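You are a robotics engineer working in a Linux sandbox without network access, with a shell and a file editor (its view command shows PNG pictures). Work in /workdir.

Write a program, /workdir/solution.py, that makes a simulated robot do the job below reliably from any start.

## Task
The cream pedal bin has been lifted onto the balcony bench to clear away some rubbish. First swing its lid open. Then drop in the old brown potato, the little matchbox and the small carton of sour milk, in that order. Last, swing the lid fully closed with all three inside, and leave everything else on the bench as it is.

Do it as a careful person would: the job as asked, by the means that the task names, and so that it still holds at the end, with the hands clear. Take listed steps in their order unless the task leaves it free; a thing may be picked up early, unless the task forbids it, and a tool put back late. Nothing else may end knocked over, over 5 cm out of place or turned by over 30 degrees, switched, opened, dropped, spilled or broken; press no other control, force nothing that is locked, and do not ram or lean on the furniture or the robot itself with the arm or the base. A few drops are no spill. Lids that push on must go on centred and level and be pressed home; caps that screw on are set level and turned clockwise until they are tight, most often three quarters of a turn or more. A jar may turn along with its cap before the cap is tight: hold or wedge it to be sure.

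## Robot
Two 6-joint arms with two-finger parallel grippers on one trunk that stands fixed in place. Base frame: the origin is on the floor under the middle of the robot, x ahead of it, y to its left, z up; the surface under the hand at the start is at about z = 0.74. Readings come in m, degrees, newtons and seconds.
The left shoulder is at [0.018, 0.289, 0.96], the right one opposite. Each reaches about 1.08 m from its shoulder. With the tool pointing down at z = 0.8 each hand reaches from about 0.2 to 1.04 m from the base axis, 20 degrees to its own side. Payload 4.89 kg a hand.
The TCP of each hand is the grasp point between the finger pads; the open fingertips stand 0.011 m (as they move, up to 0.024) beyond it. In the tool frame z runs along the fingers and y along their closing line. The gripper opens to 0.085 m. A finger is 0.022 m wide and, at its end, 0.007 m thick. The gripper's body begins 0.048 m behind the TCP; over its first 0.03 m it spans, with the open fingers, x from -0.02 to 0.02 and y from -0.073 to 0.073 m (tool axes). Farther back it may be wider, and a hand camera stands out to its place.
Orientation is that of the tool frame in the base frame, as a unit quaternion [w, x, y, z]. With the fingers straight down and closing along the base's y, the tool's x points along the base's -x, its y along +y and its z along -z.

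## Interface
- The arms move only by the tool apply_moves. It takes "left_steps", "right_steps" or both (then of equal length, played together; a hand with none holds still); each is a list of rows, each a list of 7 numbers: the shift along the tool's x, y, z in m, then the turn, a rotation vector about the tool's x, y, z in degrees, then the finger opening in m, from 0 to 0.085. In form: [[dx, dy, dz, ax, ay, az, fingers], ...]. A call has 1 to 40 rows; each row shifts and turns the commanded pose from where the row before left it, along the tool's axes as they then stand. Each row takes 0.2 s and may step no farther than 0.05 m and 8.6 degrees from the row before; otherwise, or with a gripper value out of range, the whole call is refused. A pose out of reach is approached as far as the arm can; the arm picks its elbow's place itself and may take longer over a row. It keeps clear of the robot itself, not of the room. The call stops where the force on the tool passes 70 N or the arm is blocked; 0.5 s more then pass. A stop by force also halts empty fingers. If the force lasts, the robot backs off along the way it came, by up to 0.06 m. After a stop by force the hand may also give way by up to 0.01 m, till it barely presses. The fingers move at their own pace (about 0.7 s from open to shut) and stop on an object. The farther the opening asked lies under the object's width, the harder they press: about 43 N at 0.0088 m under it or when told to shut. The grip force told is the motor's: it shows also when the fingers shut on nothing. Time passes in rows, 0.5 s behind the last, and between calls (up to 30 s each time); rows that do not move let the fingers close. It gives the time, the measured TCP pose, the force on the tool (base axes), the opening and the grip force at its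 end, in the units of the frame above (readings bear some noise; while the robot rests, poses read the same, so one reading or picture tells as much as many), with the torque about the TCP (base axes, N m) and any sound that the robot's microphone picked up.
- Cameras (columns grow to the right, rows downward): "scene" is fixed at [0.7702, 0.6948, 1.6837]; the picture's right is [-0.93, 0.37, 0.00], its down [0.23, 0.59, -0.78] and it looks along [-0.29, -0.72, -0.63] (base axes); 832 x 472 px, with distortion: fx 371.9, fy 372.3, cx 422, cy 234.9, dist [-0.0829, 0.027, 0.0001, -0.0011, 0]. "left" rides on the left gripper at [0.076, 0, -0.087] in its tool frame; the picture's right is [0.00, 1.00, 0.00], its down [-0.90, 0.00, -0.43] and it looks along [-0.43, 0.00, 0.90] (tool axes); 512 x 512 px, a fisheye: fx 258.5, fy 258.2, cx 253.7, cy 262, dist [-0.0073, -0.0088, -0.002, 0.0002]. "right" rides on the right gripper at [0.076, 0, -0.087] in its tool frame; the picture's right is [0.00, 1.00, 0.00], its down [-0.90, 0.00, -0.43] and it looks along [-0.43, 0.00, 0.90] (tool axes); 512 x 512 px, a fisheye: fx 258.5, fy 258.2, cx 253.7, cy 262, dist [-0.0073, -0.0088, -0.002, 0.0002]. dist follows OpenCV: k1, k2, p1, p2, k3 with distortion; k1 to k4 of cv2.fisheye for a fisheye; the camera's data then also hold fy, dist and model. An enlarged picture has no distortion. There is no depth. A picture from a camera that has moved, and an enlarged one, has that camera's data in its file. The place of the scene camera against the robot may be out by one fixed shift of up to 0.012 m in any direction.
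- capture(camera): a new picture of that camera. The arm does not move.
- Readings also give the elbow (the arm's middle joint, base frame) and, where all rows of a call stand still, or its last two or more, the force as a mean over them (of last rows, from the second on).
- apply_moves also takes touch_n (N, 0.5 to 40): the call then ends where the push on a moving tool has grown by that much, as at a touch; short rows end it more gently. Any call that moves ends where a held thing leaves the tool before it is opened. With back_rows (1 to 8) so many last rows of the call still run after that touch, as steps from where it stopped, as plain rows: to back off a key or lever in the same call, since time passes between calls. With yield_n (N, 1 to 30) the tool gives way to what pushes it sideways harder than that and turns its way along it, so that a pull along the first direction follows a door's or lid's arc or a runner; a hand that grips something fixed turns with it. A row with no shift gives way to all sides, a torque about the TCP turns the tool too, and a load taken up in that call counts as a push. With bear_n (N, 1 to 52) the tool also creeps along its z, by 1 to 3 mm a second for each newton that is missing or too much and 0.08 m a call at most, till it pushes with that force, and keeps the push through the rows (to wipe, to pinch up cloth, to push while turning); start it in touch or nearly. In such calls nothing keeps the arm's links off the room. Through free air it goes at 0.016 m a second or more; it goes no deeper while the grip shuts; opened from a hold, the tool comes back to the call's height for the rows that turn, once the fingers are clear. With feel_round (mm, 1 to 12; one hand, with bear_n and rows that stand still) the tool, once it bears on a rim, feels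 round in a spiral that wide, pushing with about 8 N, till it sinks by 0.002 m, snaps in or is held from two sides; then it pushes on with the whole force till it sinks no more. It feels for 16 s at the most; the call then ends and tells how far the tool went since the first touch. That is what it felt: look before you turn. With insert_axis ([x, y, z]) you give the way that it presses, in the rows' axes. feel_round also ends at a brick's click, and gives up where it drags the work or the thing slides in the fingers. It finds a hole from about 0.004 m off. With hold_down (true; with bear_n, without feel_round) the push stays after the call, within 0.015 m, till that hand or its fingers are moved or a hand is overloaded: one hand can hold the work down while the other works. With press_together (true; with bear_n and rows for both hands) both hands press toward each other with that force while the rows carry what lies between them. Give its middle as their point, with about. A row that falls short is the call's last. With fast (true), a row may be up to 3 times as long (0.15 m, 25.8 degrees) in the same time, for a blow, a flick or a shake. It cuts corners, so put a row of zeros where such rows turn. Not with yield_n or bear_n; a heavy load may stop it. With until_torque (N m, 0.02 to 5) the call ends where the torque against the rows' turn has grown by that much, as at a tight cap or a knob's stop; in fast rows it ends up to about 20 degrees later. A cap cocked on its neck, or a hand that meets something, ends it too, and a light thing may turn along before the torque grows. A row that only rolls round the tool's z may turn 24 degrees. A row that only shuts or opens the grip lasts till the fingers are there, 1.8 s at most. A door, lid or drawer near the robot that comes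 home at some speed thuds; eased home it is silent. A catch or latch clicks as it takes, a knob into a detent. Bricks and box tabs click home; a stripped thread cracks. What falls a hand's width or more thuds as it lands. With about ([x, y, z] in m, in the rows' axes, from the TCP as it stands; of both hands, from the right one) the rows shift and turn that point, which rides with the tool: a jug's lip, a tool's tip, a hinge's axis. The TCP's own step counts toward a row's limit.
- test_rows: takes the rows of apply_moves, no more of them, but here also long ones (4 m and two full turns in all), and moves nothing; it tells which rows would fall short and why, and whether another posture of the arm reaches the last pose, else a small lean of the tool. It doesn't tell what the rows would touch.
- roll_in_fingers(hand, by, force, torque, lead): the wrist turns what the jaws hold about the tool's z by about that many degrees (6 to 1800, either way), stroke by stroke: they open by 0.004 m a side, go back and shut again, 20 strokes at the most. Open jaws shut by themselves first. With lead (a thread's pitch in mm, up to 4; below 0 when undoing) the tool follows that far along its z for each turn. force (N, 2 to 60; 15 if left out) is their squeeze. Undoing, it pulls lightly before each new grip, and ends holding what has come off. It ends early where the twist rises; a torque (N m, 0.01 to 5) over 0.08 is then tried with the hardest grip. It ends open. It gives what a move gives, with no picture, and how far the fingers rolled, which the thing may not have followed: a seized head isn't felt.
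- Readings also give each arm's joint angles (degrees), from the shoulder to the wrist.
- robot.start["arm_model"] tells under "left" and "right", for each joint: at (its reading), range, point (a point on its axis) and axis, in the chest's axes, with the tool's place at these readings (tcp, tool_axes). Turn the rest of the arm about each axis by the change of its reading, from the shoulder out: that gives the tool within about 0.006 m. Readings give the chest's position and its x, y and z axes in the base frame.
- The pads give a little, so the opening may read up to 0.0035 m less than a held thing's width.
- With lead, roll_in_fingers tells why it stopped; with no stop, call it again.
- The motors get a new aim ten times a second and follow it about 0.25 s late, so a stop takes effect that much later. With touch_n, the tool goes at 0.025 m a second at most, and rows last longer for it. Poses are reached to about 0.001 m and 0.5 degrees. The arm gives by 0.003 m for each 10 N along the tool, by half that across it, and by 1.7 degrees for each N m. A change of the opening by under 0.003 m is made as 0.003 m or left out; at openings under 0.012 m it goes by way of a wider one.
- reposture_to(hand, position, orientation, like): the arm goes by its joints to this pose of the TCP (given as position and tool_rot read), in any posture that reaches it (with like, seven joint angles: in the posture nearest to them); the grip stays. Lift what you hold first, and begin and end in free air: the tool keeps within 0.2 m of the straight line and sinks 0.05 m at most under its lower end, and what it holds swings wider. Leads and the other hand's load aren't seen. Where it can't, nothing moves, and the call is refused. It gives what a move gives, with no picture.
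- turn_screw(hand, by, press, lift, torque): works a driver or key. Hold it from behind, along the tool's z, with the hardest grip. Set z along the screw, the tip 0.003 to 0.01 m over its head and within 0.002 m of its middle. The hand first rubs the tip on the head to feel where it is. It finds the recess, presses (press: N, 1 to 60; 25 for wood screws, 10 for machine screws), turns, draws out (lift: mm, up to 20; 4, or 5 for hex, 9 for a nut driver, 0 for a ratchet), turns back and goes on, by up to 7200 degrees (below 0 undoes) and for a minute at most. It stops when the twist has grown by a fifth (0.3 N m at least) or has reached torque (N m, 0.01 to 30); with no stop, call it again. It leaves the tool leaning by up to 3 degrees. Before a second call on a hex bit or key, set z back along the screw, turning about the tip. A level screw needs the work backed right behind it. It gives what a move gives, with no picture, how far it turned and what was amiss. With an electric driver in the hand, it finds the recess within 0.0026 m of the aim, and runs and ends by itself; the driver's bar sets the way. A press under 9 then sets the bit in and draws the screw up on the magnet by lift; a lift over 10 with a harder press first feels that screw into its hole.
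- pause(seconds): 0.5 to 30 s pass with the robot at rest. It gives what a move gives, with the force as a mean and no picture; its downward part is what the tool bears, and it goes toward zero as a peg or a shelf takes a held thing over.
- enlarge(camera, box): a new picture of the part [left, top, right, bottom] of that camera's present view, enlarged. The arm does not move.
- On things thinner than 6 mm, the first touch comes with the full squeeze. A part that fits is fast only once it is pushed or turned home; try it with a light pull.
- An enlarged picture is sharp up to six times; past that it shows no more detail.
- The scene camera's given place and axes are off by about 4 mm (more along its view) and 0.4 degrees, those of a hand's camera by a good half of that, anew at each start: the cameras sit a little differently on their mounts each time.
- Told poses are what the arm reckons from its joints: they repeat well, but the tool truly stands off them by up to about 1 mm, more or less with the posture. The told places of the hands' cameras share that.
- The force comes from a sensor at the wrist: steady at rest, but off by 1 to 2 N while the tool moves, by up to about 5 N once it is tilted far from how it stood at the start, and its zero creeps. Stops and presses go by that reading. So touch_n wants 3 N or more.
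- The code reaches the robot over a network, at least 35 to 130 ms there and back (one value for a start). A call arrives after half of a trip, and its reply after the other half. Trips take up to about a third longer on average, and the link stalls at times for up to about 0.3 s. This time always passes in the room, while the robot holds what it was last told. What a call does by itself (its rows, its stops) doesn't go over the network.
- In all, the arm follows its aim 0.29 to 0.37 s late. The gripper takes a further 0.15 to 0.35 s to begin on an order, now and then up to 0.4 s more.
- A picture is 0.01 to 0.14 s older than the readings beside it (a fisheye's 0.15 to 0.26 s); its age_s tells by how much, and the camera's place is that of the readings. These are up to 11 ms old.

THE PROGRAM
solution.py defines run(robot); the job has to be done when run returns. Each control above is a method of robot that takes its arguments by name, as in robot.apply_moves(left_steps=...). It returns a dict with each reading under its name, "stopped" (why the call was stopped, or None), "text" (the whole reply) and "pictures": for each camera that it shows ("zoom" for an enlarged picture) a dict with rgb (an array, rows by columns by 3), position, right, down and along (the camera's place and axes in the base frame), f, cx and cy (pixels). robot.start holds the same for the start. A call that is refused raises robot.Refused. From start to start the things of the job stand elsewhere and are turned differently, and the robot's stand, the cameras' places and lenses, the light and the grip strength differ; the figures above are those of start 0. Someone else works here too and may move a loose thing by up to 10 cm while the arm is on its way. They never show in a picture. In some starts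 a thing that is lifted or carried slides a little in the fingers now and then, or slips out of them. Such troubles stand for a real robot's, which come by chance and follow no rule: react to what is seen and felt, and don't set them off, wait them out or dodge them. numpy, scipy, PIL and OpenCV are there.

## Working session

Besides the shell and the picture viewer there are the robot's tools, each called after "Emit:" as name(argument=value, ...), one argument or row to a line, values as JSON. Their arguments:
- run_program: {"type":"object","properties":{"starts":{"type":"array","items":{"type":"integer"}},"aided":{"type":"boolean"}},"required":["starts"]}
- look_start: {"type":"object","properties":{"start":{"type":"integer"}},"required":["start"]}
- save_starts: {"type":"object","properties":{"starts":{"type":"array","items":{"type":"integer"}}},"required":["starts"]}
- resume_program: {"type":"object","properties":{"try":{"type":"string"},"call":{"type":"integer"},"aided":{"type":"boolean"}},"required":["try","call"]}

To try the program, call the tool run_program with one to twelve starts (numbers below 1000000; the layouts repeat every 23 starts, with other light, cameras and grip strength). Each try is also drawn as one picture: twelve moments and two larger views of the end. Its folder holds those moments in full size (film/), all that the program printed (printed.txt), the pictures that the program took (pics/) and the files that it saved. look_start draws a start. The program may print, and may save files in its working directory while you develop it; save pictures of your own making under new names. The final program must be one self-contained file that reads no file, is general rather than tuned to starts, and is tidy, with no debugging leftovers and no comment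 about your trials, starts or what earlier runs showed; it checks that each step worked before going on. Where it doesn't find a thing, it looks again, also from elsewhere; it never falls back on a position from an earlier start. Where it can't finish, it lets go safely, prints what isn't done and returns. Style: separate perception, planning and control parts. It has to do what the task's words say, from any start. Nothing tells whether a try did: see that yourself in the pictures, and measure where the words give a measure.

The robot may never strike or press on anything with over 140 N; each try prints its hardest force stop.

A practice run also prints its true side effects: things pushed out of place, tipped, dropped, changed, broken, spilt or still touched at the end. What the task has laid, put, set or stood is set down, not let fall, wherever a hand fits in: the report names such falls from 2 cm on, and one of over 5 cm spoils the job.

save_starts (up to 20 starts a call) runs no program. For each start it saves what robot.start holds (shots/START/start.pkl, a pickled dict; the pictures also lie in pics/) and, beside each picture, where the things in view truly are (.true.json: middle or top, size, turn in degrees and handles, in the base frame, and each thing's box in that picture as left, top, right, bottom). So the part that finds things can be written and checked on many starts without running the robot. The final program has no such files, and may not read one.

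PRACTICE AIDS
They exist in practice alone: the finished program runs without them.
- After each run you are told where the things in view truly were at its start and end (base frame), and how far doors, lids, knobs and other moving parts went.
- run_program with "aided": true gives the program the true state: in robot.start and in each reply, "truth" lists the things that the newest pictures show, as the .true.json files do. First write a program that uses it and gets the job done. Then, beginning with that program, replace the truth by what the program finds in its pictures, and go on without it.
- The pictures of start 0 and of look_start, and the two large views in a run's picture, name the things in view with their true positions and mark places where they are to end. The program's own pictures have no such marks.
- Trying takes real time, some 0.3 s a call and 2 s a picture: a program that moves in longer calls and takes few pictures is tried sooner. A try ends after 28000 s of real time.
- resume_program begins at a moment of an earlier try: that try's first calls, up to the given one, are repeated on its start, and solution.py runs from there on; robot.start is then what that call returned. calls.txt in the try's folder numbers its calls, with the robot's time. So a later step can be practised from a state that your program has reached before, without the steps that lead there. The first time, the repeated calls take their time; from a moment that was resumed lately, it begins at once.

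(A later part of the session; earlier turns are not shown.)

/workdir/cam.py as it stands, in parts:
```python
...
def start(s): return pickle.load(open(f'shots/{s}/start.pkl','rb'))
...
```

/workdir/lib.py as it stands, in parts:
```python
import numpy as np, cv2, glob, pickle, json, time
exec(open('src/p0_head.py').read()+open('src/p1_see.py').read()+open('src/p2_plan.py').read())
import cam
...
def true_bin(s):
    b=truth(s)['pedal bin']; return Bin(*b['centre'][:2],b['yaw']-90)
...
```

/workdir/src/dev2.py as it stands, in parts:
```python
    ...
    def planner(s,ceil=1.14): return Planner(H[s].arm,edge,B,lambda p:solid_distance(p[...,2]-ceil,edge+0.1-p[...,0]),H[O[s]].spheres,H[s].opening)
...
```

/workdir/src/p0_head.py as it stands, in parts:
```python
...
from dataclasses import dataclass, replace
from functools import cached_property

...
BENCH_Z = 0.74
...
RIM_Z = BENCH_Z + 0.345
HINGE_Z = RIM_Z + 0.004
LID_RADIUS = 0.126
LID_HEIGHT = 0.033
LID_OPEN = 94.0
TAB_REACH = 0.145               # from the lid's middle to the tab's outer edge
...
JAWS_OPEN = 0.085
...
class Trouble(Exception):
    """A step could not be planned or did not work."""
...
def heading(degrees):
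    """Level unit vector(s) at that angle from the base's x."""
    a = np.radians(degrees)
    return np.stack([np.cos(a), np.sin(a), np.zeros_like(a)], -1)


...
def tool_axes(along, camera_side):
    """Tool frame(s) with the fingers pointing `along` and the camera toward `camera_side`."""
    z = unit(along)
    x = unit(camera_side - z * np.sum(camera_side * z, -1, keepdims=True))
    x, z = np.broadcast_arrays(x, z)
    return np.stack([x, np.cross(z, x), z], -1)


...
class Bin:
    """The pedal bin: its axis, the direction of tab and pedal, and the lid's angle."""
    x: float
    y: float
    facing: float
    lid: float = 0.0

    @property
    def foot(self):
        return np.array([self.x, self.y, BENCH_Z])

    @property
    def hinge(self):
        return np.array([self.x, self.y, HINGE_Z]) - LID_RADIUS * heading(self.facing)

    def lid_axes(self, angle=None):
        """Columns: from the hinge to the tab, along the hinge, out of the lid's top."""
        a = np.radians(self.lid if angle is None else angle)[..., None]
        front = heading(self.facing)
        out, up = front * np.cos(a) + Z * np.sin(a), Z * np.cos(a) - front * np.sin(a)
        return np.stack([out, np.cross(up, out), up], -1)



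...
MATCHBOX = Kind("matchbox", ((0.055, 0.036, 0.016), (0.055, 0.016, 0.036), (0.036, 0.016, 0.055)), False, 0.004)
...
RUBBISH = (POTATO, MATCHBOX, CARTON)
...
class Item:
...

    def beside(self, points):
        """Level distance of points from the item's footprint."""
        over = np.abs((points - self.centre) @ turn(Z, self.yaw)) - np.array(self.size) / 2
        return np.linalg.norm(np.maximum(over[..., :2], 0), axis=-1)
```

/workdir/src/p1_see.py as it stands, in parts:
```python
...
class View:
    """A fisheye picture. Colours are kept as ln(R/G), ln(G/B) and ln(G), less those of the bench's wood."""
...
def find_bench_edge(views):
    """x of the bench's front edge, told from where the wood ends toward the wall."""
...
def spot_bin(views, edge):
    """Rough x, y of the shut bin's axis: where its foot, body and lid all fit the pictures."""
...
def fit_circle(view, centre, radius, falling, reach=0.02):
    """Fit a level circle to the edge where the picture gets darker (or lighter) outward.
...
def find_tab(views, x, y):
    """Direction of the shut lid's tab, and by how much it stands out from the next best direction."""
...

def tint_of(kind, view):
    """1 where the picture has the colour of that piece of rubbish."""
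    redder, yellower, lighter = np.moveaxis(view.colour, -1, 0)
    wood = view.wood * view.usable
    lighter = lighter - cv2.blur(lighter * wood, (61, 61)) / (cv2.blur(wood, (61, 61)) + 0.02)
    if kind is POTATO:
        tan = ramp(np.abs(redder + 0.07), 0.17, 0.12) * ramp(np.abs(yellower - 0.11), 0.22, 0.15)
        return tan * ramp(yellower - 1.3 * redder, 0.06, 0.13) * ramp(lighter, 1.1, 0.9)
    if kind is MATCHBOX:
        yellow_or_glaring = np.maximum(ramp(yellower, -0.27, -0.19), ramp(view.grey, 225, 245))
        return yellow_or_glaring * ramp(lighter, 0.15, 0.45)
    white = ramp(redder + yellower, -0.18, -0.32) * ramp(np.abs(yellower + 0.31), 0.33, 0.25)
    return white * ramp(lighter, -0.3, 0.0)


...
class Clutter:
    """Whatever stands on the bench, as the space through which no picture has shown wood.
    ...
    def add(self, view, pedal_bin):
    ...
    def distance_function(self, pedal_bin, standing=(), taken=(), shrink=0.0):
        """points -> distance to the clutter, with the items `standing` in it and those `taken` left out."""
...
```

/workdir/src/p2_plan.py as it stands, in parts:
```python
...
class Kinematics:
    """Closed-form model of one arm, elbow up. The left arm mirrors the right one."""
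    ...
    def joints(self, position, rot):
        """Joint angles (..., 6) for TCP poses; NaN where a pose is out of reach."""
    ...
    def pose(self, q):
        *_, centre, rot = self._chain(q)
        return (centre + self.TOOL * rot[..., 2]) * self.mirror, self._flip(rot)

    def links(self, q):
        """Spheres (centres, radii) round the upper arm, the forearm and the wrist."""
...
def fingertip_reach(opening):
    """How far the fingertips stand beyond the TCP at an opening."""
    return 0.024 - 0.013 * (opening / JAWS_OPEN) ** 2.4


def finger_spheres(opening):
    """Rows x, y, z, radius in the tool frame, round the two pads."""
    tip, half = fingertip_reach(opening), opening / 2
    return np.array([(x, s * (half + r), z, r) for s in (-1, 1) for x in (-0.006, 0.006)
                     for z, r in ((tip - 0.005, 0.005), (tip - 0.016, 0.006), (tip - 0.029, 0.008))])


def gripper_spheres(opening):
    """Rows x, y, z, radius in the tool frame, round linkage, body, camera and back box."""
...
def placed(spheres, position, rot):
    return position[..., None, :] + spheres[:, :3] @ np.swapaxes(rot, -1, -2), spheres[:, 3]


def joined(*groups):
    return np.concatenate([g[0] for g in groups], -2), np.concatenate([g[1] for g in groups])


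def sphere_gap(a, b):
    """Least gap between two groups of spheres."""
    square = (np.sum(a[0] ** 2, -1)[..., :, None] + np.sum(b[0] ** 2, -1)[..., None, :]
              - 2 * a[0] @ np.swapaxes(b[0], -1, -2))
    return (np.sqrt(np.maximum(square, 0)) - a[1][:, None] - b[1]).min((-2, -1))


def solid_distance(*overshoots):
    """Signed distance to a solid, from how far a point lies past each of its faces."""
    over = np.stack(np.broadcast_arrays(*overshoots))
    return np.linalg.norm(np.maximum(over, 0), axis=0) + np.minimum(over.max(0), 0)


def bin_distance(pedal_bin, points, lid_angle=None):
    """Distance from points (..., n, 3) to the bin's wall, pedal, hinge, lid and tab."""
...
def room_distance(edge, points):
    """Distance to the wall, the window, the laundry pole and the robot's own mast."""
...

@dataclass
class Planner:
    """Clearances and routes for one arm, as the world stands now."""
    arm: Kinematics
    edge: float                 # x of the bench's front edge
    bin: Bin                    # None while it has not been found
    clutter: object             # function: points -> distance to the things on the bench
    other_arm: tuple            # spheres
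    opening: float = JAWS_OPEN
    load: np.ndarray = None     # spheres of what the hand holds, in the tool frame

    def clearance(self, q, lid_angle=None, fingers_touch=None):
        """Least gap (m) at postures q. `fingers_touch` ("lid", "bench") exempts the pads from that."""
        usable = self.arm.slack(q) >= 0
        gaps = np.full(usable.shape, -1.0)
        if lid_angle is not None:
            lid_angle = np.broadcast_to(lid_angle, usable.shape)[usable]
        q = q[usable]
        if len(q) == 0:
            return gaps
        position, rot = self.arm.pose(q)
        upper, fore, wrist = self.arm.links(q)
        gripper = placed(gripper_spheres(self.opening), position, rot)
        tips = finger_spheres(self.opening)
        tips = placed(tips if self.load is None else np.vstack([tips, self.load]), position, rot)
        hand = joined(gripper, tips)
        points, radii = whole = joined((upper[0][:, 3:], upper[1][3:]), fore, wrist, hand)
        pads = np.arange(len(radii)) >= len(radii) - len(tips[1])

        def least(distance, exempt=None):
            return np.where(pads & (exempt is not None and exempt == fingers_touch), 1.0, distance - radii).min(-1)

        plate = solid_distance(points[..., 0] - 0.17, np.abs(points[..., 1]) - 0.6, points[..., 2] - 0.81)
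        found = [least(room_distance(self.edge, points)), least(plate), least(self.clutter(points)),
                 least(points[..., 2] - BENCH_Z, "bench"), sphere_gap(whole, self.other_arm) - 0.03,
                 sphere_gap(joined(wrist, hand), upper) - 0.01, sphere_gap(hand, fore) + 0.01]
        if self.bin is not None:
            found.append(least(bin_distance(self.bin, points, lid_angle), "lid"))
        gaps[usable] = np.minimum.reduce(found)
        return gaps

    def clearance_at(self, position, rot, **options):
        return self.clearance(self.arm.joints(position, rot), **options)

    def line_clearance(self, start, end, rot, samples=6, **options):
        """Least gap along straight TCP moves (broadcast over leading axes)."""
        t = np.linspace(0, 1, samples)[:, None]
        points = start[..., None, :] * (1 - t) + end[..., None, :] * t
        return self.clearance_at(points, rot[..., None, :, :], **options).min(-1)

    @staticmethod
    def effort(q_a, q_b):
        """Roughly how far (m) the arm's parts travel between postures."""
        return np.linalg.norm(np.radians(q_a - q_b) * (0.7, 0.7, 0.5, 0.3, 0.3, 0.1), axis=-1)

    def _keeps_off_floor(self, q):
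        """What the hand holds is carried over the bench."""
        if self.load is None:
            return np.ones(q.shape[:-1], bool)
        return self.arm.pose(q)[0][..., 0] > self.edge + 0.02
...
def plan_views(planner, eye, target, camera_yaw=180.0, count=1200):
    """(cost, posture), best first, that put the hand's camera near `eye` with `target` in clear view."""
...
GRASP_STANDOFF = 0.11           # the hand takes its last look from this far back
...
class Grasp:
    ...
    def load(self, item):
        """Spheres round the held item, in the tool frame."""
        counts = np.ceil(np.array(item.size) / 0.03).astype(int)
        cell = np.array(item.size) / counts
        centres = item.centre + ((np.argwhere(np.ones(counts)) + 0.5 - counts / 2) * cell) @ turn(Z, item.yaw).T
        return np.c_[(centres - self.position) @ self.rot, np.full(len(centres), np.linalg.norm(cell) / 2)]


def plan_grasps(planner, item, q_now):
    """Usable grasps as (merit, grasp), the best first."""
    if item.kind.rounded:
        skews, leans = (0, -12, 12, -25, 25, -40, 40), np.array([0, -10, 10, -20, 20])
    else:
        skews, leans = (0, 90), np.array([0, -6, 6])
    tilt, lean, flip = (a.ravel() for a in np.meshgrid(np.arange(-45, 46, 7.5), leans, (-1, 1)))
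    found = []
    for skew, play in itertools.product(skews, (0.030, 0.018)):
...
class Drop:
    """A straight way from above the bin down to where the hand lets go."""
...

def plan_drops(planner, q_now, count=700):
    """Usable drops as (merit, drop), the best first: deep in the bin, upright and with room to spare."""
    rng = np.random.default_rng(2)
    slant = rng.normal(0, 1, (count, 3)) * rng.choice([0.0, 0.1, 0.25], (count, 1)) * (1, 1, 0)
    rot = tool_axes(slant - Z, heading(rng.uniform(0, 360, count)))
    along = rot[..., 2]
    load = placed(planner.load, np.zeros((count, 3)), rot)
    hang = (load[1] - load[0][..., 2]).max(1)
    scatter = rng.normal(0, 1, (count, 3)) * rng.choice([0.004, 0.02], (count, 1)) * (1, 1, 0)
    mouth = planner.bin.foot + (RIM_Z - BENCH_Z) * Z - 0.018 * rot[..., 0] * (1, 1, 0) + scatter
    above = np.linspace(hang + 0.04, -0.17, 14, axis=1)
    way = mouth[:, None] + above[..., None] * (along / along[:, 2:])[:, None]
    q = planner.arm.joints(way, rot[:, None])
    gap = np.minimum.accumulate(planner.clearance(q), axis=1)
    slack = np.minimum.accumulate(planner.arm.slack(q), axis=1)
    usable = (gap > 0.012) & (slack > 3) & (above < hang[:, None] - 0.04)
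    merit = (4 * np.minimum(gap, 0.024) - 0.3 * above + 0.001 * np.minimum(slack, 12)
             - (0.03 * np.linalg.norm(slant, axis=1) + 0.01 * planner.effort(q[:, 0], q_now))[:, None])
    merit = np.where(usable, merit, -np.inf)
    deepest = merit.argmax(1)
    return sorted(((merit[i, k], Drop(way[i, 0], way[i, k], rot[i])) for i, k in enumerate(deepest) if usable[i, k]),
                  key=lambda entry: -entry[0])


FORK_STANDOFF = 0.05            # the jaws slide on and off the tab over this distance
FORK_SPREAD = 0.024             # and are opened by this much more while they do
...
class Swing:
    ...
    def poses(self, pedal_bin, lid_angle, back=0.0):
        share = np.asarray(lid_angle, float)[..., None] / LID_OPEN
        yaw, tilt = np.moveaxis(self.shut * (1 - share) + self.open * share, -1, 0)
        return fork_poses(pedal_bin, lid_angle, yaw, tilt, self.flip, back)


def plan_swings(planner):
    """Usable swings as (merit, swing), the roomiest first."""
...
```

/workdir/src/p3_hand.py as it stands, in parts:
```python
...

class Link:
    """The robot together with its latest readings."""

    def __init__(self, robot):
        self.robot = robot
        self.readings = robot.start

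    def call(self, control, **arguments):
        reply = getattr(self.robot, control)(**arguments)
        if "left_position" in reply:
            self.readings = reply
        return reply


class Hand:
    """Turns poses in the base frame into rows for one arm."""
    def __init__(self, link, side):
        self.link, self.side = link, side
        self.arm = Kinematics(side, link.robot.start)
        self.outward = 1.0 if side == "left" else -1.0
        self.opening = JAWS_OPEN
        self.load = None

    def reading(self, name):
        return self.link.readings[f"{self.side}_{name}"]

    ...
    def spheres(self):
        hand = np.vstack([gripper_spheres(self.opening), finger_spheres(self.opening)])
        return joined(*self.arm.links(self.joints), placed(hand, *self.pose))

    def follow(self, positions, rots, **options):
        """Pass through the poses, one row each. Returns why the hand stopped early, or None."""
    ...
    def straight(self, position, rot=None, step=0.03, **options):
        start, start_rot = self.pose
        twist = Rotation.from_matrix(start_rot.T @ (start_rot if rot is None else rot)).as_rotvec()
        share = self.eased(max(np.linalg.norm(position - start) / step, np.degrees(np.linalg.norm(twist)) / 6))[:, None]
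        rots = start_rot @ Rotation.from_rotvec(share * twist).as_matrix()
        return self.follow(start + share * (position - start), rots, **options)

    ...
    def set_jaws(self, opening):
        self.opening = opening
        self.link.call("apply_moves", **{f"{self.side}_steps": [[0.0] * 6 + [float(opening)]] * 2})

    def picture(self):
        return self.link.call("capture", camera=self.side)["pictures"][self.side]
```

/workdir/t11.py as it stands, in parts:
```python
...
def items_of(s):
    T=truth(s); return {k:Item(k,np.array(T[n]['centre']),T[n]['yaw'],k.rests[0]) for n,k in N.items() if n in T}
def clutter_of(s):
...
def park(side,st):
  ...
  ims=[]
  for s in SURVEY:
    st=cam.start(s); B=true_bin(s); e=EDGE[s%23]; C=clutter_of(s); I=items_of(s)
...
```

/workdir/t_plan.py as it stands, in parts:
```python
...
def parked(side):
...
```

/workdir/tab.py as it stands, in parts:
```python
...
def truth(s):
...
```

View /workdir/view/a.png

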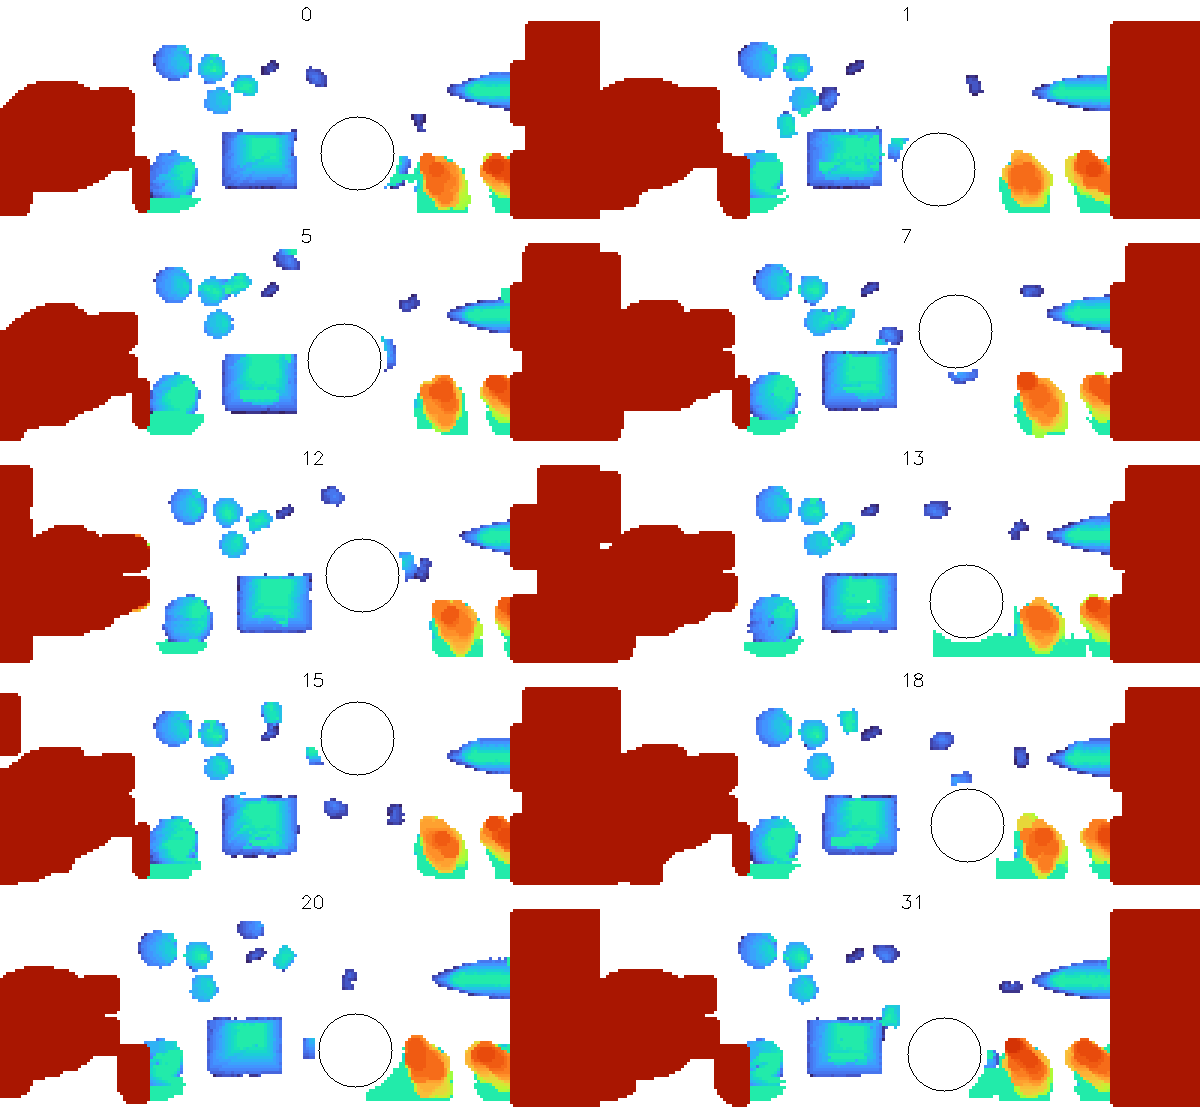

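```bash
cd /workdir && cat > t12.py <<'EOF'
from t11 import *
s=15
st=cam.start(s); B=true_bin(s); e=EDGE[s%23]; C=clutter_of(s); I=items_of(s); it=I[MATCHBOX]; print(B,it,e)
d=C.distance_function(B,taken=[it])
for lid in (0,92):
  B.lid=lid
  for h in ('left','right'):
    p=Planner(Kinematics(h,st),e,B,d,park('left' if h=='right' else 'right',st),opening=.06)
    res=[]
    for skew in (0,90):
        across=heading(it.yaw+skew+90); lw=np.cross(across,Z)
        tilt,lean,flip=(a.ravel() for a in np.meshgrid(np.arange(-70,71,5),np.arange(-30,31,5),(-1,1)))
        along=-Z+np.tan(np.radians(tilt))[:,None]*lw+np.tan(np.radians(lean))[:,None]*across
        rot=tool_axes(along,flip[:,None]*np.cross(across,along)); pos=it.centre+.018*Z
        q=p.arm.joints(pos,rot); g=p.clearance(q,fingers_touch='bench')
        for i in range(len(g)):
            res.append((g[i],skew,tilt[i],lean[i],flip[i],q[i]))
    for L in (0,5,10,20,30):
        g,skew,t,l,f,q=max([r for r in res if abs(r[3])<=L],key=lambda r:r[0])
        parts=[round(float((fn(c)-r).min()),3) for c,r in p.arm.links(q) for fn in (lambda c:bin_distance(B,c),d)]
        print(lid,h,'gap %.3f'%g,skew,t,l,f,parts)
EOF
python3 t12.py; python3 - <<'EOF'
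import sys; sys.path.insert(0,'/workdir')
import os; os.chdir('/workdir')
from tab import truth; from data import EDGE
for s in range(23):
    T={}
    for k in (s,s+23):
        if k<40:
            for n,t in truth(k).items(): T.setdefault(n,t)
    b=T['pedal bin']; f=lambda n:('(%.2f,%.2f)'%tuple(T[n]['centre'][:2]) if n in T else None)
    print(s,'edge',EDGE[s],'bin',f('pedal bin'),'facing %d'%((b['yaw']-90+180)%360-180),'pot',f('potato'),'mat',f('matches box'),'milk',f('milk box'))
EOF
```

```text
Bin(x=0.465, y=0.091, facing=-75.0, lid=0.0) Item(kind=Kind(name='matchbox', rests=((0.055, 0.036, 0.016), (0.055, 0.016, 0.036), (0.036, 0.016, 0.055)), rounded=False, squeeze=0.004), centre=array([0.72 , 0.226, 0.748]), yaw=178.0, size=(0.055, 0.036, 0.016), match=0.0) 0.322
0 left gap 0.018 90 0 0 -1 [0.1, 0.255, 0.097, 0.049, 0.028, 0.036]
0 left gap 0.021 90 -5 -5 -1 [0.09, 0.25, 0.088, 0.023, 0.031, 0.026]
0 left gap 0.021 90 -5 -5 -1 [0.09, 0.25, 0.088, 0.023, 0.031, 0.026]
0 left gap 0.021 90 -5 -5 -1 [0.09, 0.25, 0.088, 0.023, 0.031, 0.026]
0 left gap 0.021 90 -5 -5 -1 [0.09, 0.25, 0.088, 0.023, 0.031, 0.026]
0 right gap 0.003 90 -45 0 -1 [0.048, 0.165, 0.096, 0.026, 0.003, 0.008]
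0 right gap 0.008 90 -45 -5 -1 [0.048, 0.161, 0.099, 0.028, 0.013, 0.008]
0 right gap 0.020 90 -15 -10 -1 [0.026, 0.114, 0.043, 0.113, 0.02, 0.074]
0 right gap 0.021 90 -35 -20 -1 [0.035, 0.136, 0.09, 0.08, 0.048, 0.069]
0 right gap 0.021 90 -35 -20 -1 [0.035, 0.136, 0.09, 0.08, 0.048, 0.069]
92 left gap -0.026 90 15 0 -1 [-0.022, 0.234, 0.097, 0.074, 0.069, -0.026]
92 left gap -0.020 90 20 5 -1 [-0.014, 0.231, 0.113, 0.081, 0.073, -0.02]
92 left gap -0.010 90 25 10 -1 [-0.006, 0.224, 0.129, 0.052, 0.08, -0.01]
92 left gap 0.001 90 30 20 -1 [0.001, 0.209, 0.145, 0.009, 0.081, 0.008]
92 left gap 0.001 90 30 20 -1 [0.001, 0.209, 0.145, 0.009, 0.081, 0.008]
92 right gap 0.003 90 -45 0 -1 [0.057, 0.165, 0.097, 0.026, 0.003, 0.008]
92 right gap 0.008 90 -45 -5 -1 [0.055, 0.161, 0.103, 0.028, 0.013, 0.008]
92 right gap 0.020 90 -15 -10 -1 [0.026, 0.114, 0.046, 0.113, 0.02, 0.074]
92 right gap 0.021 90 -35 -20 -1 [0.036, 0.136, 0.097, 0.08, 0.048, 0.069]
92 right gap 0.021 90 -35 -20 -1 [0.036, 0.136, 0.097, 0.08, 0.048, 0.069]
0 edge 0.222 bin (0.64,0.09) facing 65 pot (0.38,-0.05) mat (0.54,0.30) milk (0.41,-0.28)
1 edge 0.222 bin (0.69,0.03) facing -118 pot (0.46,-0.34) mat (0.41,0.15) milk (0.55,-0.48)
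2 edge 0.222 bin (0.65,0.07) facing 176 pot (0.37,0.00) mat (0.40,0.27) milk (0.48,-0.27)
3 edge 0.222 bin (0.69,0.16) facing 57 pot (0.28,0.05) mat (0.38,0.39) milk (0.45,-0.12)
4 edge 0.272 bin (0.56,0.15) facing -175 pot (0.53,-0.13) mat (0.62,0.37) milk (0.50,-0.27)
5 edge 0.422 bin (0.78,0.05) facing 100 pot (0.45,-0.14) mat (0.60,0.27) milk (0.52,-0.30)
6 edge 0.222 bin (0.62,0.11) facing -94 pot (0.40,-0.09) mat (0.60,0.32) milk (0.30,-0.28)
7 edge 0.272 bin (0.54,0.09) facing 11 pot (0.56,-0.13) mat (0.41,0.34) milk (0.49,-0.29)
8 edge 0.222 bin (0.68,0.05) facing 81 pot (0.34,-0.15) mat (0.45,0.27) milk (0.55,-0.13)
9 edge 0.272 bin (0.64,0.13) facing -163 pot (0.48,-0.11) mat (0.61,0.36) milk (0.32,-0.29)
10 edge 0.272 bin (0.70,0.12) facing -84 pot (0.36,0.05) mat (0.58,0.40) milk (0.30,-0.20)
11 edge 0.272 bin (0.74,0.15) facing 88 pot (0.51,-0.04) mat (0.37,0.39) milk (0.54,-0.23)
12 edge 0.272 bin (0.61,0.11) facing 106 pot (0.35,0.01) mat (0.59,0.31) milk (0.43,-0.23)
13 edge 0.222 bin (0.65,0.12) facing -12 pot (0.34,0.02) mat (0.41,0.30) milk (0.42,-0.28)
14 edge 0.222 bin (0.67,0.02) facing -179 pot (0.45,-0.25) mat (0.46,0.21) milk (0.36,-0.12)
15 edge 0.322 bin (0.47,0.09) facing -75 pot (0.70,0.02) mat (0.72,0.23) milk (0.38,-0.19)
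16 edge 0.222 bin (0.53,0.14) facing -91 pot (0.48,-0.13) mat (0.41,0.38) milk (0.36,-0.02)
17 edge 0.272 bin (0.67,0.05) facing 172 pot (0.34,-0.10) mat (0.60,0.25) milk (0.52,-0.26)
18 edge 0.322 bin (0.75,0.12) facing -167 pot (0.47,0.04) mat (0.53,0.30) milk (0.41,-0.27)
19 edge 0.272 bin (0.59,0.07) facing -9 pot (0.38,-0.05) mat (0.57,0.30) milk (0.49,-0.19)
20 edge 0.222 bin (0.67,0.09) facing -99 pot (0.26,-0.26) mat (0.43,0.06) milk (0.36,-0.15)
21 edge 0.222 bin (0.52,0.16) facing -22 pot (0.38,-0.06) mat (0.55,0.43) milk (0.43,-0.18)
22 edge 0.222 bin (0.71,0.13) facing -93 pot (0.36,0.05) mat (0.60,0.40) milk (0.47,-0.22)
```

```bash
cd /workdir && python3 - <<'EOF'
s=open('src/p2_plan.py').read()
a=s.index('def plan_grasps'); b=s.index('@dataclass\nclass Drop')
s=s[:a]+'''def fingertip_depths(rot, opening):
    """How far the lowest corner of either fingertip lies under the TCP: the higher finger, the lower one."""
    middle = fingertip_reach(opening) * -rot[..., 2, 2] + 0.011 * np.abs(rot[..., 2, 0])
    return middle - opening / 2 * np.abs(rot[..., 2, 1]), middle + (opening / 2 + 0.007) * np.abs(rot[..., 2, 1])


def plan_grasps(planner, item, q_now):
    """Usable grasps as (merit, grasp), the best first."""
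    if item.kind.rounded:
        skews, leans = (0, -12, 12, -25, 25, -40, 40), (0, -10, 10, -20, 20)
    else:
        skews, leans = (0, 90), (0, -4, 4, -8, 8, -12, 12, -18, 18)
    tilt, lean, flip = (a.ravel() for a in np.meshgrid(np.arange(-45, 46, 7.5), leans, (-1, 1)))
    found = []
    for skew, play in itertools.product(skews, (0.030, 0.018)):
        across = heading(item.yaw + skew + 90)
        width = np.ptp(item.outline @ across)
        opening = min(width + play, JAWS_OPEN)
        if opening < width + 0.011:
            continue
        rot = (Rotation.from_rotvec(np.outer(tilt, across), degrees=True).as_matrix()
               @ tool_axes(-Z, flip[:, None] * np.cross(across, Z))
               @ Rotation.from_rotvec(np.outer(lean, X), degrees=True).as_matrix())
        higher_tip, lower_tip = fingertip_depths(rot, width)
        height = np.maximum(max(item.size[2] / 2, item.size[2] - 0.028),
                            np.maximum(lower_tip, fingertip_depths(rot, opening)[1]) + 0.003)
        position = item.centre + (BENCH_Z + height - item.centre[2])[:, None] * Z
        position -= ((height - item.size[2] / 2).clip(0, 0.03) * (item.size[2] < 0.03))[:, None] * rot[..., 2] * (1, 1, 0)
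        way_in = position[:, None] - np.linspace(0, GRASP_STANDOFF, 7)[:, None] * rot[:, None, :, 2]
        q = planner.arm.joints(way_in, rot[:, None])
        gap = replace(planner, opening=opening).clearance(q, fingers_touch="bench").min(1)
        slack = planner.arm.slack(q).min(1)
        merit = (np.minimum(gap, 0.015) + 0.0005 * np.minimum(slack, 12) + 0.4 * (opening - width)
                 - 0.00015 * np.abs(tilt) - 0.0006 * np.abs(lean) - 0.004 * planner.effort(q[:, -1], q_now)
                 - (0.0003 * abs(skew) if item.kind.rounded else 0.15 * (width - min(item.size[:2]))))
        pads_on_item = height - higher_tip < item.size[2] - 0.005
        found += [(merit[i], Grasp(position[i], rot[i], width, opening))
                  for i in np.flatnonzero((gap > 0.002) & (slack > 2) & pads_on_item)]
    return sorted(found, key=lambda entry: -entry[0])


'''+s[b:]
a=s.index('def plan_drops'); b=s.index('FORK_STANDOFF =')
s=s[:a]+'''def plan_drops(planner, q_now, count=1500):
    """Usable drops as (merit, drop), the best first: deep in the bin, upright and with room to spare."""
    rng = np.random.default_rng(2)
    slant = rng.normal(0, 1, (count, 3)) * rng.choice([0.0, 0.1, 0.3, 0.7], (count, 1)) * (1, 1, 0)
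    rot = tool_axes(slant - Z, heading(rng.uniform(0, 360, count)))
    descent = slant * rng.choice([1.0, 0.5], (count, 1)) - Z
    centres, radii = placed(planner.load, np.zeros((count, 3)), rot)
    hang = (radii - centres[..., 2]).max(1)
    scatter = rng.normal(0, 1, (count, 3)) * rng.choice([0.004, 0.02], (count, 1)) * (1, 1, 0)
    mouth = planner.bin.foot + (RIM_Z - BENCH_Z) * Z - 0.018 * rot[..., 0] * (1, 1, 0) + scatter
    above = np.linspace(hang + 0.04, -0.17, 14, axis=1)
    way = mouth[:, None] - above[..., None] * descent[:, None]
    q = planner.arm.joints(way, rot[:, None])
    gap = np.minimum.accumulate(planner.clearance(q), axis=1)
    slack = np.minimum.accumulate(planner.arm.slack(q), axis=1)
    inside = (above < hang[:, None] - 0.04) & (np.linalg.norm((way - planner.bin.foot)[..., :2], axis=-1) < 0.07)
    merit = (4 * np.minimum(gap, 0.024) - 0.3 * above + 0.001 * np.minimum(slack, 12)
             - (0.03 * np.linalg.norm(slant, axis=1) + 0.01 * planner.effort(q[:, 0], q_now))[:, None])
    merit = np.where(inside & (gap > 0.012) & (slack > 3), merit, -np.inf)
    return sorted(((merit[i, k], Drop(way[i, 0], way[i, k], rot[i]))
                   for i, k in enumerate(merit.argmax(1)) if np.isfinite(merit[i, k])), key=lambda entry: -entry[0])


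'''+s[b:]
open('src/p2_plan.py','w').write(s)
EOF
sed -i 's/for s in SURVEY:/for s in (map(int,sys.argv[1:]) if sys.argv[1:] else SURVEY):/' t11.py; time python3 t11.py 0 1 7 13 15 31
```

```text
0 swing {'left': (414, np.float64(0.061)), 'right': (52, np.float64(0.036))} 1.3s
    potato  | l n1106 m0.027 tilt0 w58 drop m0.154 z0.91 tilt0 route 6 | r n1020 m0.027 tilt0 w58
    matchb  | l n193 m0.030 tilt0 w36 drop m0.153 z0.91 tilt0 route 4 | r n28 m0.017 tilt45 w36
    milk c  | l n126 m0.015 tilt0 w40 drop m0.154 z0.91 tilt0 route 8 | r n278 m0.017 tilt0 w40
1 swing {'left': (557, np.float64(0.072)), 'right': (427, np.float64(0.064))} 1.8s
    potato  | l n44 m-0.003 tilt15 w69 drop m0.100 z1.02 tilt28 route 3 | r n85 m-0.000 tilt15 w69 drop m0.150 z0.91 tilt0 route 5
    matchb  | l n396 m0.029 tilt0 w36 drop m0.102 z1.01 tilt29 route 5 | r n356 m0.027 tilt0 w36 drop m0.153 z0.91 tilt0 route 6
    milk c  | r n283 m0.029 tilt8 w40 drop m0.143 z0.91 tilt2 route 4
7 swing {'left': (572, np.float64(0.068)), 'right': (481, np.float64(0.062))} 2.1s
    potato  | r n83 m-0.000 tilt8 w69 drop m0.126 z0.95 tilt14 route 6
    matchb  | l n204 m0.028 tilt0 w36 drop m0.142 z0.91 tilt14 route 4
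    milk c  | r n207 m0.020 tilt0 w60 drop m0.103 z1.05 tilt8 route 6
13 swing {'right': (128, np.float64(0.044))} 0.4s
    potato  | l n1010 m0.027 tilt0 w58 drop m0.096 z1.05 tilt21 route 8 | r n1378 m0.027 tilt0 w58 drop m0.105 z1.05 tilt8 route 5
    matchb  | l n224 m0.029 tilt0 w36 drop m0.096 z1.05 tilt21 route 9 | r n62 m0.022 tilt15 w55 drop m0.108 z1.05 tilt8 route 6
    milk c  | l n67 m0.015 tilt0 w40 drop m0.096 z1.05 tilt18 route 6 | r n212 m0.018 tilt0 w40 drop m0.097 z0.94 tilt15 route 5
15 swing {'left': (399, np.float64(0.068)), 'right': (653, np.float64(0.069))} 2.4s
    potato  | r n664 m0.026 tilt8 w58 drop m0.155 z0.91 tilt0 route 4
    matchb  | r n24 m0.016 tilt24 w55 drop m0.154 z0.91 tilt0 route 4
    milk c  | l n52 m0.014 tilt30 w60 drop m0.068 z1.12 tilt37 route 5 | r n441 m0.024 tilt0 w60 drop m0.151 z0.91 tilt0 route 5
31 swing {'left': (519, np.float64(0.058)), 'right': (168, np.float64(0.048))} 1.8s
    potato  | l n1176 m0.026 tilt0 w58 drop m0.153 z0.91 tilt0 route 6 | r n1282 m0.027 tilt0 w58
    matchb  | l n226 m0.029 tilt0 w36 drop m0.150 z0.91 tilt0 route 6 | r n176 m0.024 tilt4 w36
    milk c  | l n104 m0.010 tilt23 w60 drop m0.151 z0.91 tilt0 route 6 | r n239 m0.022 tilt8 w60 drop m0.045 z1.11 tilt54 route 4
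real	2m51.568s
user	1m59.730s
sys	0m43.589s
```

```bash
cd /workdir && python3 - <<'EOF'
s=open('src/p2_plan.py').read()
a=s.index('    def clearance(self'); b=s.index('    @staticmethod\n    def effort')
s=s[:a]+'''    def clearance(self, q, lid_angle=None, fingers_touch=None):
        """Least gap (m) at postures q. `fingers_touch` ("lid", "bench") exempts the pads from that."""
        usable = self.arm.slack(q) >= 0
        lid_angle = np.broadcast_to(self.bin.lid if lid_angle is None else lid_angle, usable.shape)[usable]
        q, gaps = q[usable], np.full(usable.shape, -1.0)
        gaps[usable] = np.concatenate([[]] + [self._gaps(q[i:i + 150], lid_angle[i:i + 150], fingers_touch)
                                              for i in range(0, len(q), 150)])
        return gaps

    def _gaps(self, q, lid_angle, fingers_touch):
        position, rot = self.arm.pose(q)
        upper, fore, wrist = self.arm.links(q)
        tips = finger_spheres(self.opening)
        tips = tips if self.load is None else np.vstack([tips, self.load])
        hand = placed(np.vstack([gripper_spheres(self.opening), tips]), position, rot)
        points, radii = whole = joined((upper[0][:, 3:], upper[1][3:]), fore, wrist, hand)
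        pads = np.arange(len(radii)) >= len(radii) - len(tips)

        def least(distance, exempt=""):
            return np.where(pads & (exempt == fingers_touch), 1.0, distance - radii).min(-1)

        x, y, z = np.moveaxis(points, -1, 0)
        plate = solid_distance(x - 0.17, np.abs(y) - 0.6, z - 0.81)
        return np.minimum.reduce([
            least(np.minimum(room_distance(self.edge, points), plate)), least(self.clutter(points)),
            least(z - BENCH_Z, "bench"), least(bin_distance(self.bin, points, lid_angle), "lid"),
            sphere_gap(whole, self.other_arm) - 0.03, sphere_gap(joined(wrist, hand), upper) - 0.01,
            sphere_gap(hand, fore) + 0.01])

    def path_clearance(self, q, enough, **options):
        """Least gap so far along paths (n, steps, 6); a path is given up once it has less than `enough`."""
        gaps, so_far = np.empty(q.shape[:2]), np.ones(len(q))
        for step in range(q.shape[1]):
            alive = so_far > enough
            so_far[alive] = np.minimum(so_far[alive], self.clearance(q[alive, step], **options))
            gaps[:, step] = so_far
        return gaps

'''+s[b:]
s=s.replace("    bin: Bin                    # None while it has not been found","    bin: Bin")
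s=s.replace('''gap = replace(planner, opening=opening).clearance(q, fingers_touch="bench").min(1)''','''gap = replace(planner, opening=opening).path_clearance(q, 0.002, fingers_touch="bench")[:, -1]''')
s=s.replace("gap = np.minimum.accumulate(planner.clearance(q), axis=1)","gap = planner.path_clearance(q, 0.012)")
s=s.replace('''    square = (np.sum(a[0] ** 2, -1)[..., :, None] + np.sum(b[0] ** 2, -1)[..., None, :]
              - 2 * a[0] @ np.swapaxes(b[0], -1, -2))
    return (np.sqrt(np.maximum(square, 0)) - a[1][:, None] - b[1]).min((-2, -1))''','''    (p, p_radii), (q, q_radii) = ((np.float32(centres), np.float32(radii)) for centres, radii in (a, b))
    square = np.sum(p ** 2, -1)[..., :, None] + np.sum(q ** 2, -1)[..., None, :] - 2 * p @ np.swapaxes(q, -1, -2)
    return ((np.sqrt(np.abs(square)) - q_radii).min(-1) - p_radii).min(-1)''')
s=s.replace('''    over = np.stack(np.broadcast_arrays(*overshoots))
    return np.linalg.norm(np.maximum(over, 0), axis=0) + np.minimum(over.max(0), 0)''','''    outside = np.sqrt(sum(np.maximum(over, 0) ** 2 for over in overshoots))
    return outside + np.minimum(reduce(np.maximum, overshoots), 0)''')
open('src/p2_plan.py','w').write(s)
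s=open('src/p0_head.py').read().replace("import cached_property","import cached_property, reduce").replace("LID_OPEN = 94.0","LID_OPEN = 94.0"); open('src/p0_head.py','w').write(s)
EOF
cat > src/p4_job.py <<'EOF'


# ======================================================================================
# Control: the job, step by step
# ======================================================================================

SURVEY_SPOTS = {"right": ((0.02, -0.10), (0.44, -0.22), (0.36, -0.52), (0.02, -0.50)),
                "left": ((0.02, 0.55), (0.44, 0.44), (0.02, 0.18))}      # behind the bench's edge, y
EYE_Z = 1.33


class Job:
    """What is known of the scene, and the steps that change it."""

    def __init__(self, robot):
        self.link = Link(robot)
        self.hands = [Hand(self.link, side) for side in ("right", "left")]
        self.edge = self.bin = self.clutter = None
        self.items = {}

    # ---- moving and looking

    def other(self, hand):
        return self.hands[hand is self.hands[0]]

    def planner(self, hand, taken=(), shrink=0.0):
        """A planner for that hand, with the other one parked."""
        if self.clutter is None:
            def clutter(points):
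                return solid_distance(points[..., 2] - 1.14, self.edge + 0.1 - points[..., 0])
        else:
            standing = [item for item in self.items.values() if item is not None and all(item is not t for t in taken)]
            clutter = self.clutter.distance_function(self.bin, standing, taken, shrink)
        other = self.other(hand)
        return Planner(hand.arm, self.edge, self.bin, clutter, other.spheres_at(other.parked), hand.opening, hand.load)

    def go(self, hand, planner, goal):
        """Take the hand to a posture, after the other one has made room."""
        self.park(self.other(hand))
        self.travel(hand, planner, goal)

    def travel(self, hand, planner, goal):
        planner = replace(planner, other_arm=self.other(hand).spheres, opening=hand.opening, load=hand.load)
        route = planner.route(hand.joints, goal)
        if route is None:
            raise Trouble(f"the {hand.side} hand has no free way")
        check(hand.along(route))

    def park(self, hand):
        if not Planner.effort(hand.joints, hand.parked) < 0.01:
            self.travel(hand, self.planner(hand), hand.parked)

    def view(self, hand):
        view = View(hand.picture(), joined(*(each.spheres for each in self.hands)))
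        if self.clutter is not None:
            self.clutter.add(view, self.bin)
        return view

    def look(self, hands, eye, target, camera_yaw=180.0):
        """A view of the target from near the eye, by whichever of the hands gets there best; or None."""
        options = []
        for hand in hands:
            planner = self.planner(hand)
            options += [(cost + 0.01 * planner.effort(hand.joints, q), hand, planner, q)
                        for cost, q in plan_views(planner, eye, target, camera_yaw)[:3]]
        for _, hand, planner, q in sorted(options, key=lambda option: option[0]):
            try:
                self.go(hand, planner, q)
                return self.view(hand)
            except Trouble:
                continue
        return None

    # ---- finding things

    def get_bearings(self):
        spheres = joined(*(hand.spheres for hand in self.hands))
        views = [View(self.link.readings["pictures"][hand.side], spheres) for hand in self.hands]
        self.edge = find_bench_edge(views)
        self.bin = Bin(*spot_bin(views, self.edge), 0.0)
        return views

    def survey(self, views=()):
        """Look the whole bench over; map the clutter and find the rubbish that is left on it."""
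        views = list(views)
        for hand in self.hands:
            for behind, y in SURVEY_SPOTS[hand.side]:
                view = self.look([hand], np.array([self.edge + behind, y, EYE_Z]),
                                 np.array([self.edge + 0.5 * behind + 0.15, 0.85 * y, BENCH_Z]))
                views += [view] if view else []
        self.clutter = Clutter(self.edge)
        for view in views:
            self.clutter.add(view, self.bin)
        self.items = {kind: find_item(kind, views, self.bin, self.edge) for kind in self.items}
        return views

    def top_views(self):
        """Two views from over the bin, turned against each other so that the camera's errors cancel."""
        eye = self.bin.foot + (EYE_Z - BENCH_Z) * Z
        return [view for yaw in (90, 270) if (view := self.look(self.hands, eye, eye - 0.25 * Z, yaw))]

    def measure_shut_bin(self, side_views=()):
        views = self.top_views()
        self.bin = fit_shut_bin(views, side_views, self.bin)

    # ---- the lid

    def swing_lid(self, goal):
        options = []
        for hand in self.hands:
            planner = self.planner(hand)
            options += [(merit, hand, planner, swing) for merit, swing in plan_swings(planner)[:3]]
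        if not options:
            raise Trouble("no hand can reach the lid's tab")
        _, hand, planner, swing = max(options, key=lambda option: option[0])
        start = self.bin.lid
        hand.set_jaws(swing.gap + FORK_SPREAD)
        self.go(hand, planner, hand.arm.joints(*swing.poses(self.bin, start, FORK_STANDOFF)))
        check(hand.straight(*swing.poses(self.bin, start), step=0.012))
        hand.set_jaws(swing.gap)
        check(hand.follow(*swing.poses(self.bin, swing_angles(start, goal))))
        self.bin = replace(self.bin, lid=min(goal, LID_OPEN - 2))
        hand.set_jaws(swing.gap + FORK_SPREAD)
        check(hand.straight(*swing.poses(self.bin, goal, FORK_STANDOFF), step=0.02))

    # ---- the rubbish

    def choose_grasp(self, item):
        """The best hand and grasp from which the item can also be brought into the bin."""
        for shrink in (0.0, 0.008):
            options = []
            for hand in self.hands:
                planner = self.planner(hand, [item], shrink)
                grasps = plan_grasps(planner, item, hand.joints)
                for merit, grasp in grasps[:40:13]:
                    loaded = replace(planner, opening=grasp.opening, load=grasp.load(item))
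                    drops = plan_drops(loaded, hand.arm.joints(grasp.standoff, grasp.rot))
                    if drops:
                        options.append((merit + 0.1 * drops[0][0], hand, planner, grasp))
                        break
            if options:
                return max(options, key=lambda option: option[0])[1:]
        raise Trouble(f"no hand can take the {item.kind.name} to the bin")

    def pick_up(self, kind):
        for _ in range(5):
            item = self.items[kind]
            if item is None:
                raise Trouble(f"the {kind.name} is not to be seen")
            hand, planner, grasp = self.choose_grasp(item)
            hand.set_jaws(grasp.opening)
            self.go(hand, planner, hand.arm.joints(grasp.standoff, grasp.rot))
            seen = self.items[kind] = find_item(kind, [self.view(hand)], self.bin, self.edge)
            if seen is not None and seen.lies_like(item):
                break
        else:
            raise Trouble(f"the {kind.name} does not keep still")
        grasp = replace(grasp, position=grasp.position + seen.centre - item.centre)
        check(hand.straight(grasp.standoff, grasp.rot))
        check(hand.straight(grasp.position, grasp.rot, step=0.005, touch_n=5))
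        if not hand.grip(grasp.width, kind.squeeze):
            raise Trouble(f"the fingers missed the {kind.name}")
        hand.load = grasp.load(seen)
        self.items[kind] = None
        check(hand.straight(grasp.standoff, step=0.02))
        return hand, seen

    def drop_in(self, hand, item):
        planner = self.planner(hand, [item])
        release_opening = min(hand.reading("width") + 0.025, JAWS_OPEN)
        drops = plan_drops(replace(planner, opening=release_opening), hand.joints)
        drop = drops[0][1]
        self.go(hand, planner, hand.arm.joints(drop.entry, drop.rot))
        check(hand.straight(drop.release, drop.rot, step=0.02))
        hand.load = None
        hand.set_jaws(release_opening)
        check(hand.straight(drop.entry, drop.rot))

    def do(self):
        self.items = dict.fromkeys(RUBBISH)
        views = self.survey(self.get_bearings())
        self.measure_shut_bin(views)
        self.swing_lid(LID_OPEN)
        self.top_views()
        for kind in RUBBISH:
            self.drop_in(*self.pick_up(kind))
            self.look(self.hands, self.bin.foot + (EYE_Z - BENCH_Z) * Z, self.bin.foot)
        self.swing_lid(0.0)
        self.top_views()
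        for hand in self.hands:
            self.park(hand)


def run(robot):
    Job(robot).do()
EOF
python3 - <<'EOF'
s=open('/workdir/src/p3_hand.py').read()
s=s.replace('''class Link:''','''def check(stopped):
    if stopped:
        raise Trouble(stopped)


class Link:''',1)
s=s.replace('''        self.outward = 1.0 if side == "left" else -1.0
''','''        self.parked = self.arm.joints(np.array([0.36, 0.62 if side == "left" else -0.62, 1.25]), tool_axes(-Z, -X))
''')
s=s.replace('''        hand = np.vstack([gripper_spheres(self.opening), finger_spheres(self.opening)])
        return joined(*self.arm.links(self.joints), placed(hand, *self.pose))
''','''        return self.spheres_at(self.joints)

    def spheres_at(self, q):
        hand = np.vstack([gripper_spheres(self.opening), finger_spheres(self.opening)])
        return joined(*self.arm.links(q), placed(hand, *self.arm.pose(q)))
''')
s=s.replace('''    def picture(self):''','''    @property
    def holding(self):
        return self.reading("grasp_force") > 8 and self.reading("width") > 0.008

    def grip(self, width, squeeze):
        """Shut on a thing of about that width, no harder than needed. Tells whether it is held."""
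        self.set_jaws(width - squeeze)
        while not self.holding and self.opening > width - 0.018:
            self.set_jaws(max(self.opening - max(squeeze, 0.004), 0.0))
        return self.holding

    def picture(self):''')
open('/workdir/src/p3_hand.py','w').write(s.rstrip()+'\n')
s=open('/workdir/src/p0_head.py').read()
s=s.replace('''    def beside(self, points):''','''    def lies_like(self, other):
        turned = abs((self.yaw - other.yaw + 90) % 180 - 90)
        return (self.size == other.size and np.linalg.norm(self.centre - other.centre) < 0.007
                and turned < (12 if self.kind.rounded else 7))

    def beside(self, points):''')
open('/workdir/src/p0_head.py','w').write(s)
s=open('/workdir/src/p2_plan.py').read()
s+='''

def swing_angles(start, goal):
    """The lid's angle row by row: eased at both ends, and slowest where the lid comes home."""
    share = (1 - np.cos(np.linspace(0, np.pi, 41)[1:])) / 2
    if goal < start:
        share = 1 - (1 - share) ** 1.7
    return start + (goal - start) * share
'''
open('/workdir/src/p2_plan.py','w').write(s)
s=open('/workdir/src/p1_see.py').read()
s=s.replace('''def tint_of(''','''def fit_shut_bin(top_views, side_views, guess):
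    """The shut bin from the lid's outline and its tab. Corrects the top views' places on the way."""
    fits = [(view, *fit_circle(view, [guess.x, guess.y, HINGE_Z + 0.005], LID_RADIUS, True)) for view in top_views]
    fits = [(view, centre, radius) for view, centre, radius, share in fits if share > 0.5 and abs(radius - LID_RADIUS) < 0.008]
    if not fits:
        return None
    middle = np.mean([centre for _, centre, _ in fits], axis=0)
    for view, centre, radius in fits:
        view.eye = middle + (view.eye - centre) * LID_RADIUS / radius
    facing, score, next_best = find_tab([view for view, *_ in fits] * 3 + list(side_views), *middle[:2])
    return Bin(*middle[:2], facing) if score > max(0.4, next_best + 0.08) else None


def tint_of(''')
open('/workdir/src/p1_see.py','w').write(s)
EOF
cat > src/dbg.py <<'EOF'


# ---- development logging (not part of the final program)
import time, pickle, traceback
_T = {}
_N = {'potato': 'potato', 'matchbox': 'matches box', 'milk carton': 'milk box'}
def _f(v): return np.round(np.asarray(v, float), 3).tolist()
_call = Link.call
def _logged(self, control, **a):
    r = _call(self, control, **a)
    for t in r.get('truth') or []: _T[t['name']] = t
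    self.n = getattr(self, 'n', 0) + 1
    heard = [l for l in r['text'].split('\n') if 'heard' in l.lower() or 'sound' in l.lower()]
    if r.get('stopped') or heard: print('   #%d' % self.n, r.get('stopped'), heard)
    return r
Link.call = _logged
def _wrap(cls, name, show):
    fn = getattr(cls, name)
    def w(self, *a, **k):
        r = fn(self, *a, **k); show(self, r, *a); return r
    setattr(cls, name, w)
def _item_err(it):
    if it is None: return None
    t = _T.get(_N[it.kind.name])
    e = (np.round(1e3 * (it.centre - t['centre'])).tolist(), round((it.yaw - t['yaw'] + 90) % 180 - 90)) if t else ''
    return it.kind.name[:6], _f(it.centre), round(float(it.yaw)), 'm%.2f' % it.match, e
_find = find_item
def find_item(*a, **k):
    r = _find(*a, **k); print('  find', a[0].name, len(a[1]), _item_err(r)); return r
def _bin(job, r, *a):
    b, l = _T.get('pedal bin'), _T.get('pedal bin lid')
    print('bin #%d' % job.link.n, _f([job.bin.x, job.bin.y, job.bin.facing, job.bin.lid]), b and (b['centre'][:2], b['yaw'] - 90), l and l['now'])
for _n in ('measure_shut_bin', 'measure_open_bin', 'swing_lid'):
    if hasattr(Job, _n): _wrap(Job, _n, _bin)
_wrap(Job, 'choose_grasp', lambda j, r, *a: print('  grasp #%d' % j.link.n, r[0].side, 'tilt %.0f w %.3f o %.3f' % (np.degrees(np.arccos(-r[2].rot[2, 2])), r[2].width, r[2].opening)))
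_wrap(Hand, 'grip', lambda h, r, *a: print('  grip #%d' % h.link.n, r, 'ask %.4f' % h.opening, h.reading('width'), h.reading('grasp_force')))
_view = Job.view
def _saved(self, hand):
    v = _view(self, hand)
    pickle.dump((self.link.readings['pictures'][hand.side], joined(*(e.spheres for e in self.hands)), tuple(vars(self.bin).values()), self.edge, dict(_T)), open('view_%03d.pkl' % self.link.n, 'wb'))
    return v
Job.view = _saved
_run = run
def run(robot):
    for t in robot.start.get('truth') or []: _T[t['name']] = t
    t0 = time.process_time()
    try: _run(robot)
    except Exception: print(traceback.format_exc()[-900:])
    print('cpu %.0f' % (time.process_time() - t0))
EOF
cat > build.sh <<'EOF'
#!/bin/bash
cd /workdir
cat src/p0_head.py src/p1_see.py <(echo; echo) src/p2_plan.py <(echo; echo) src/p3_hand.py src/p4_job.py > solution.py
[ "$1" = dbg ] && cat src/dbg.py >> solution.py
python3 -m py_compile solution.py && wc -l solution.py
EOF
chmod +x build.sh; ./build.sh dbg; time python3 t11.py 13 15
```

```text
1312 solution.py
13 swing {'right': (128, np.float64(0.044))} 0.3s
    potato  | l n1010 m0.027 tilt0 w58 drop m0.096 z1.05 tilt21 route 8 | r n1378 m0.027 tilt0 w58 drop m0.105 z1.05 tilt8 route 5
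    matchb  | l n224 m0.029 tilt0 w36 drop m0.096 z1.05 tilt21 route 9 | r n62 m0.022 tilt15 w55 drop m0.108 z1.05 tilt8 route 6
    milk c  | l n67 m0.015 tilt0 w40 drop m0.096 z1.05 tilt18 route 6 | r n212 m0.018 tilt0 w40 drop m0.097 z0.94 tilt15 route 5
15 swing {'left': (399, np.float64(0.068)), 'right': (653, np.float64(0.069))} 1.8s
    potato  | r n664 m0.026 tilt8 w58 drop m0.155 z0.91 tilt0 route 4
    matchb  | r n24 m0.016 tilt24 w55 drop m0.154 z0.91 tilt0 route 4
    milk c  | l n52 m0.014 tilt30 w60 drop m0.068 z1.12 tilt37 route 5 | r n441 m0.024 tilt0 w60 drop m0.151 z0.91 tilt0 route 5
real	0m27.651s
user	0m24.146s
sys	0m1.139s
```

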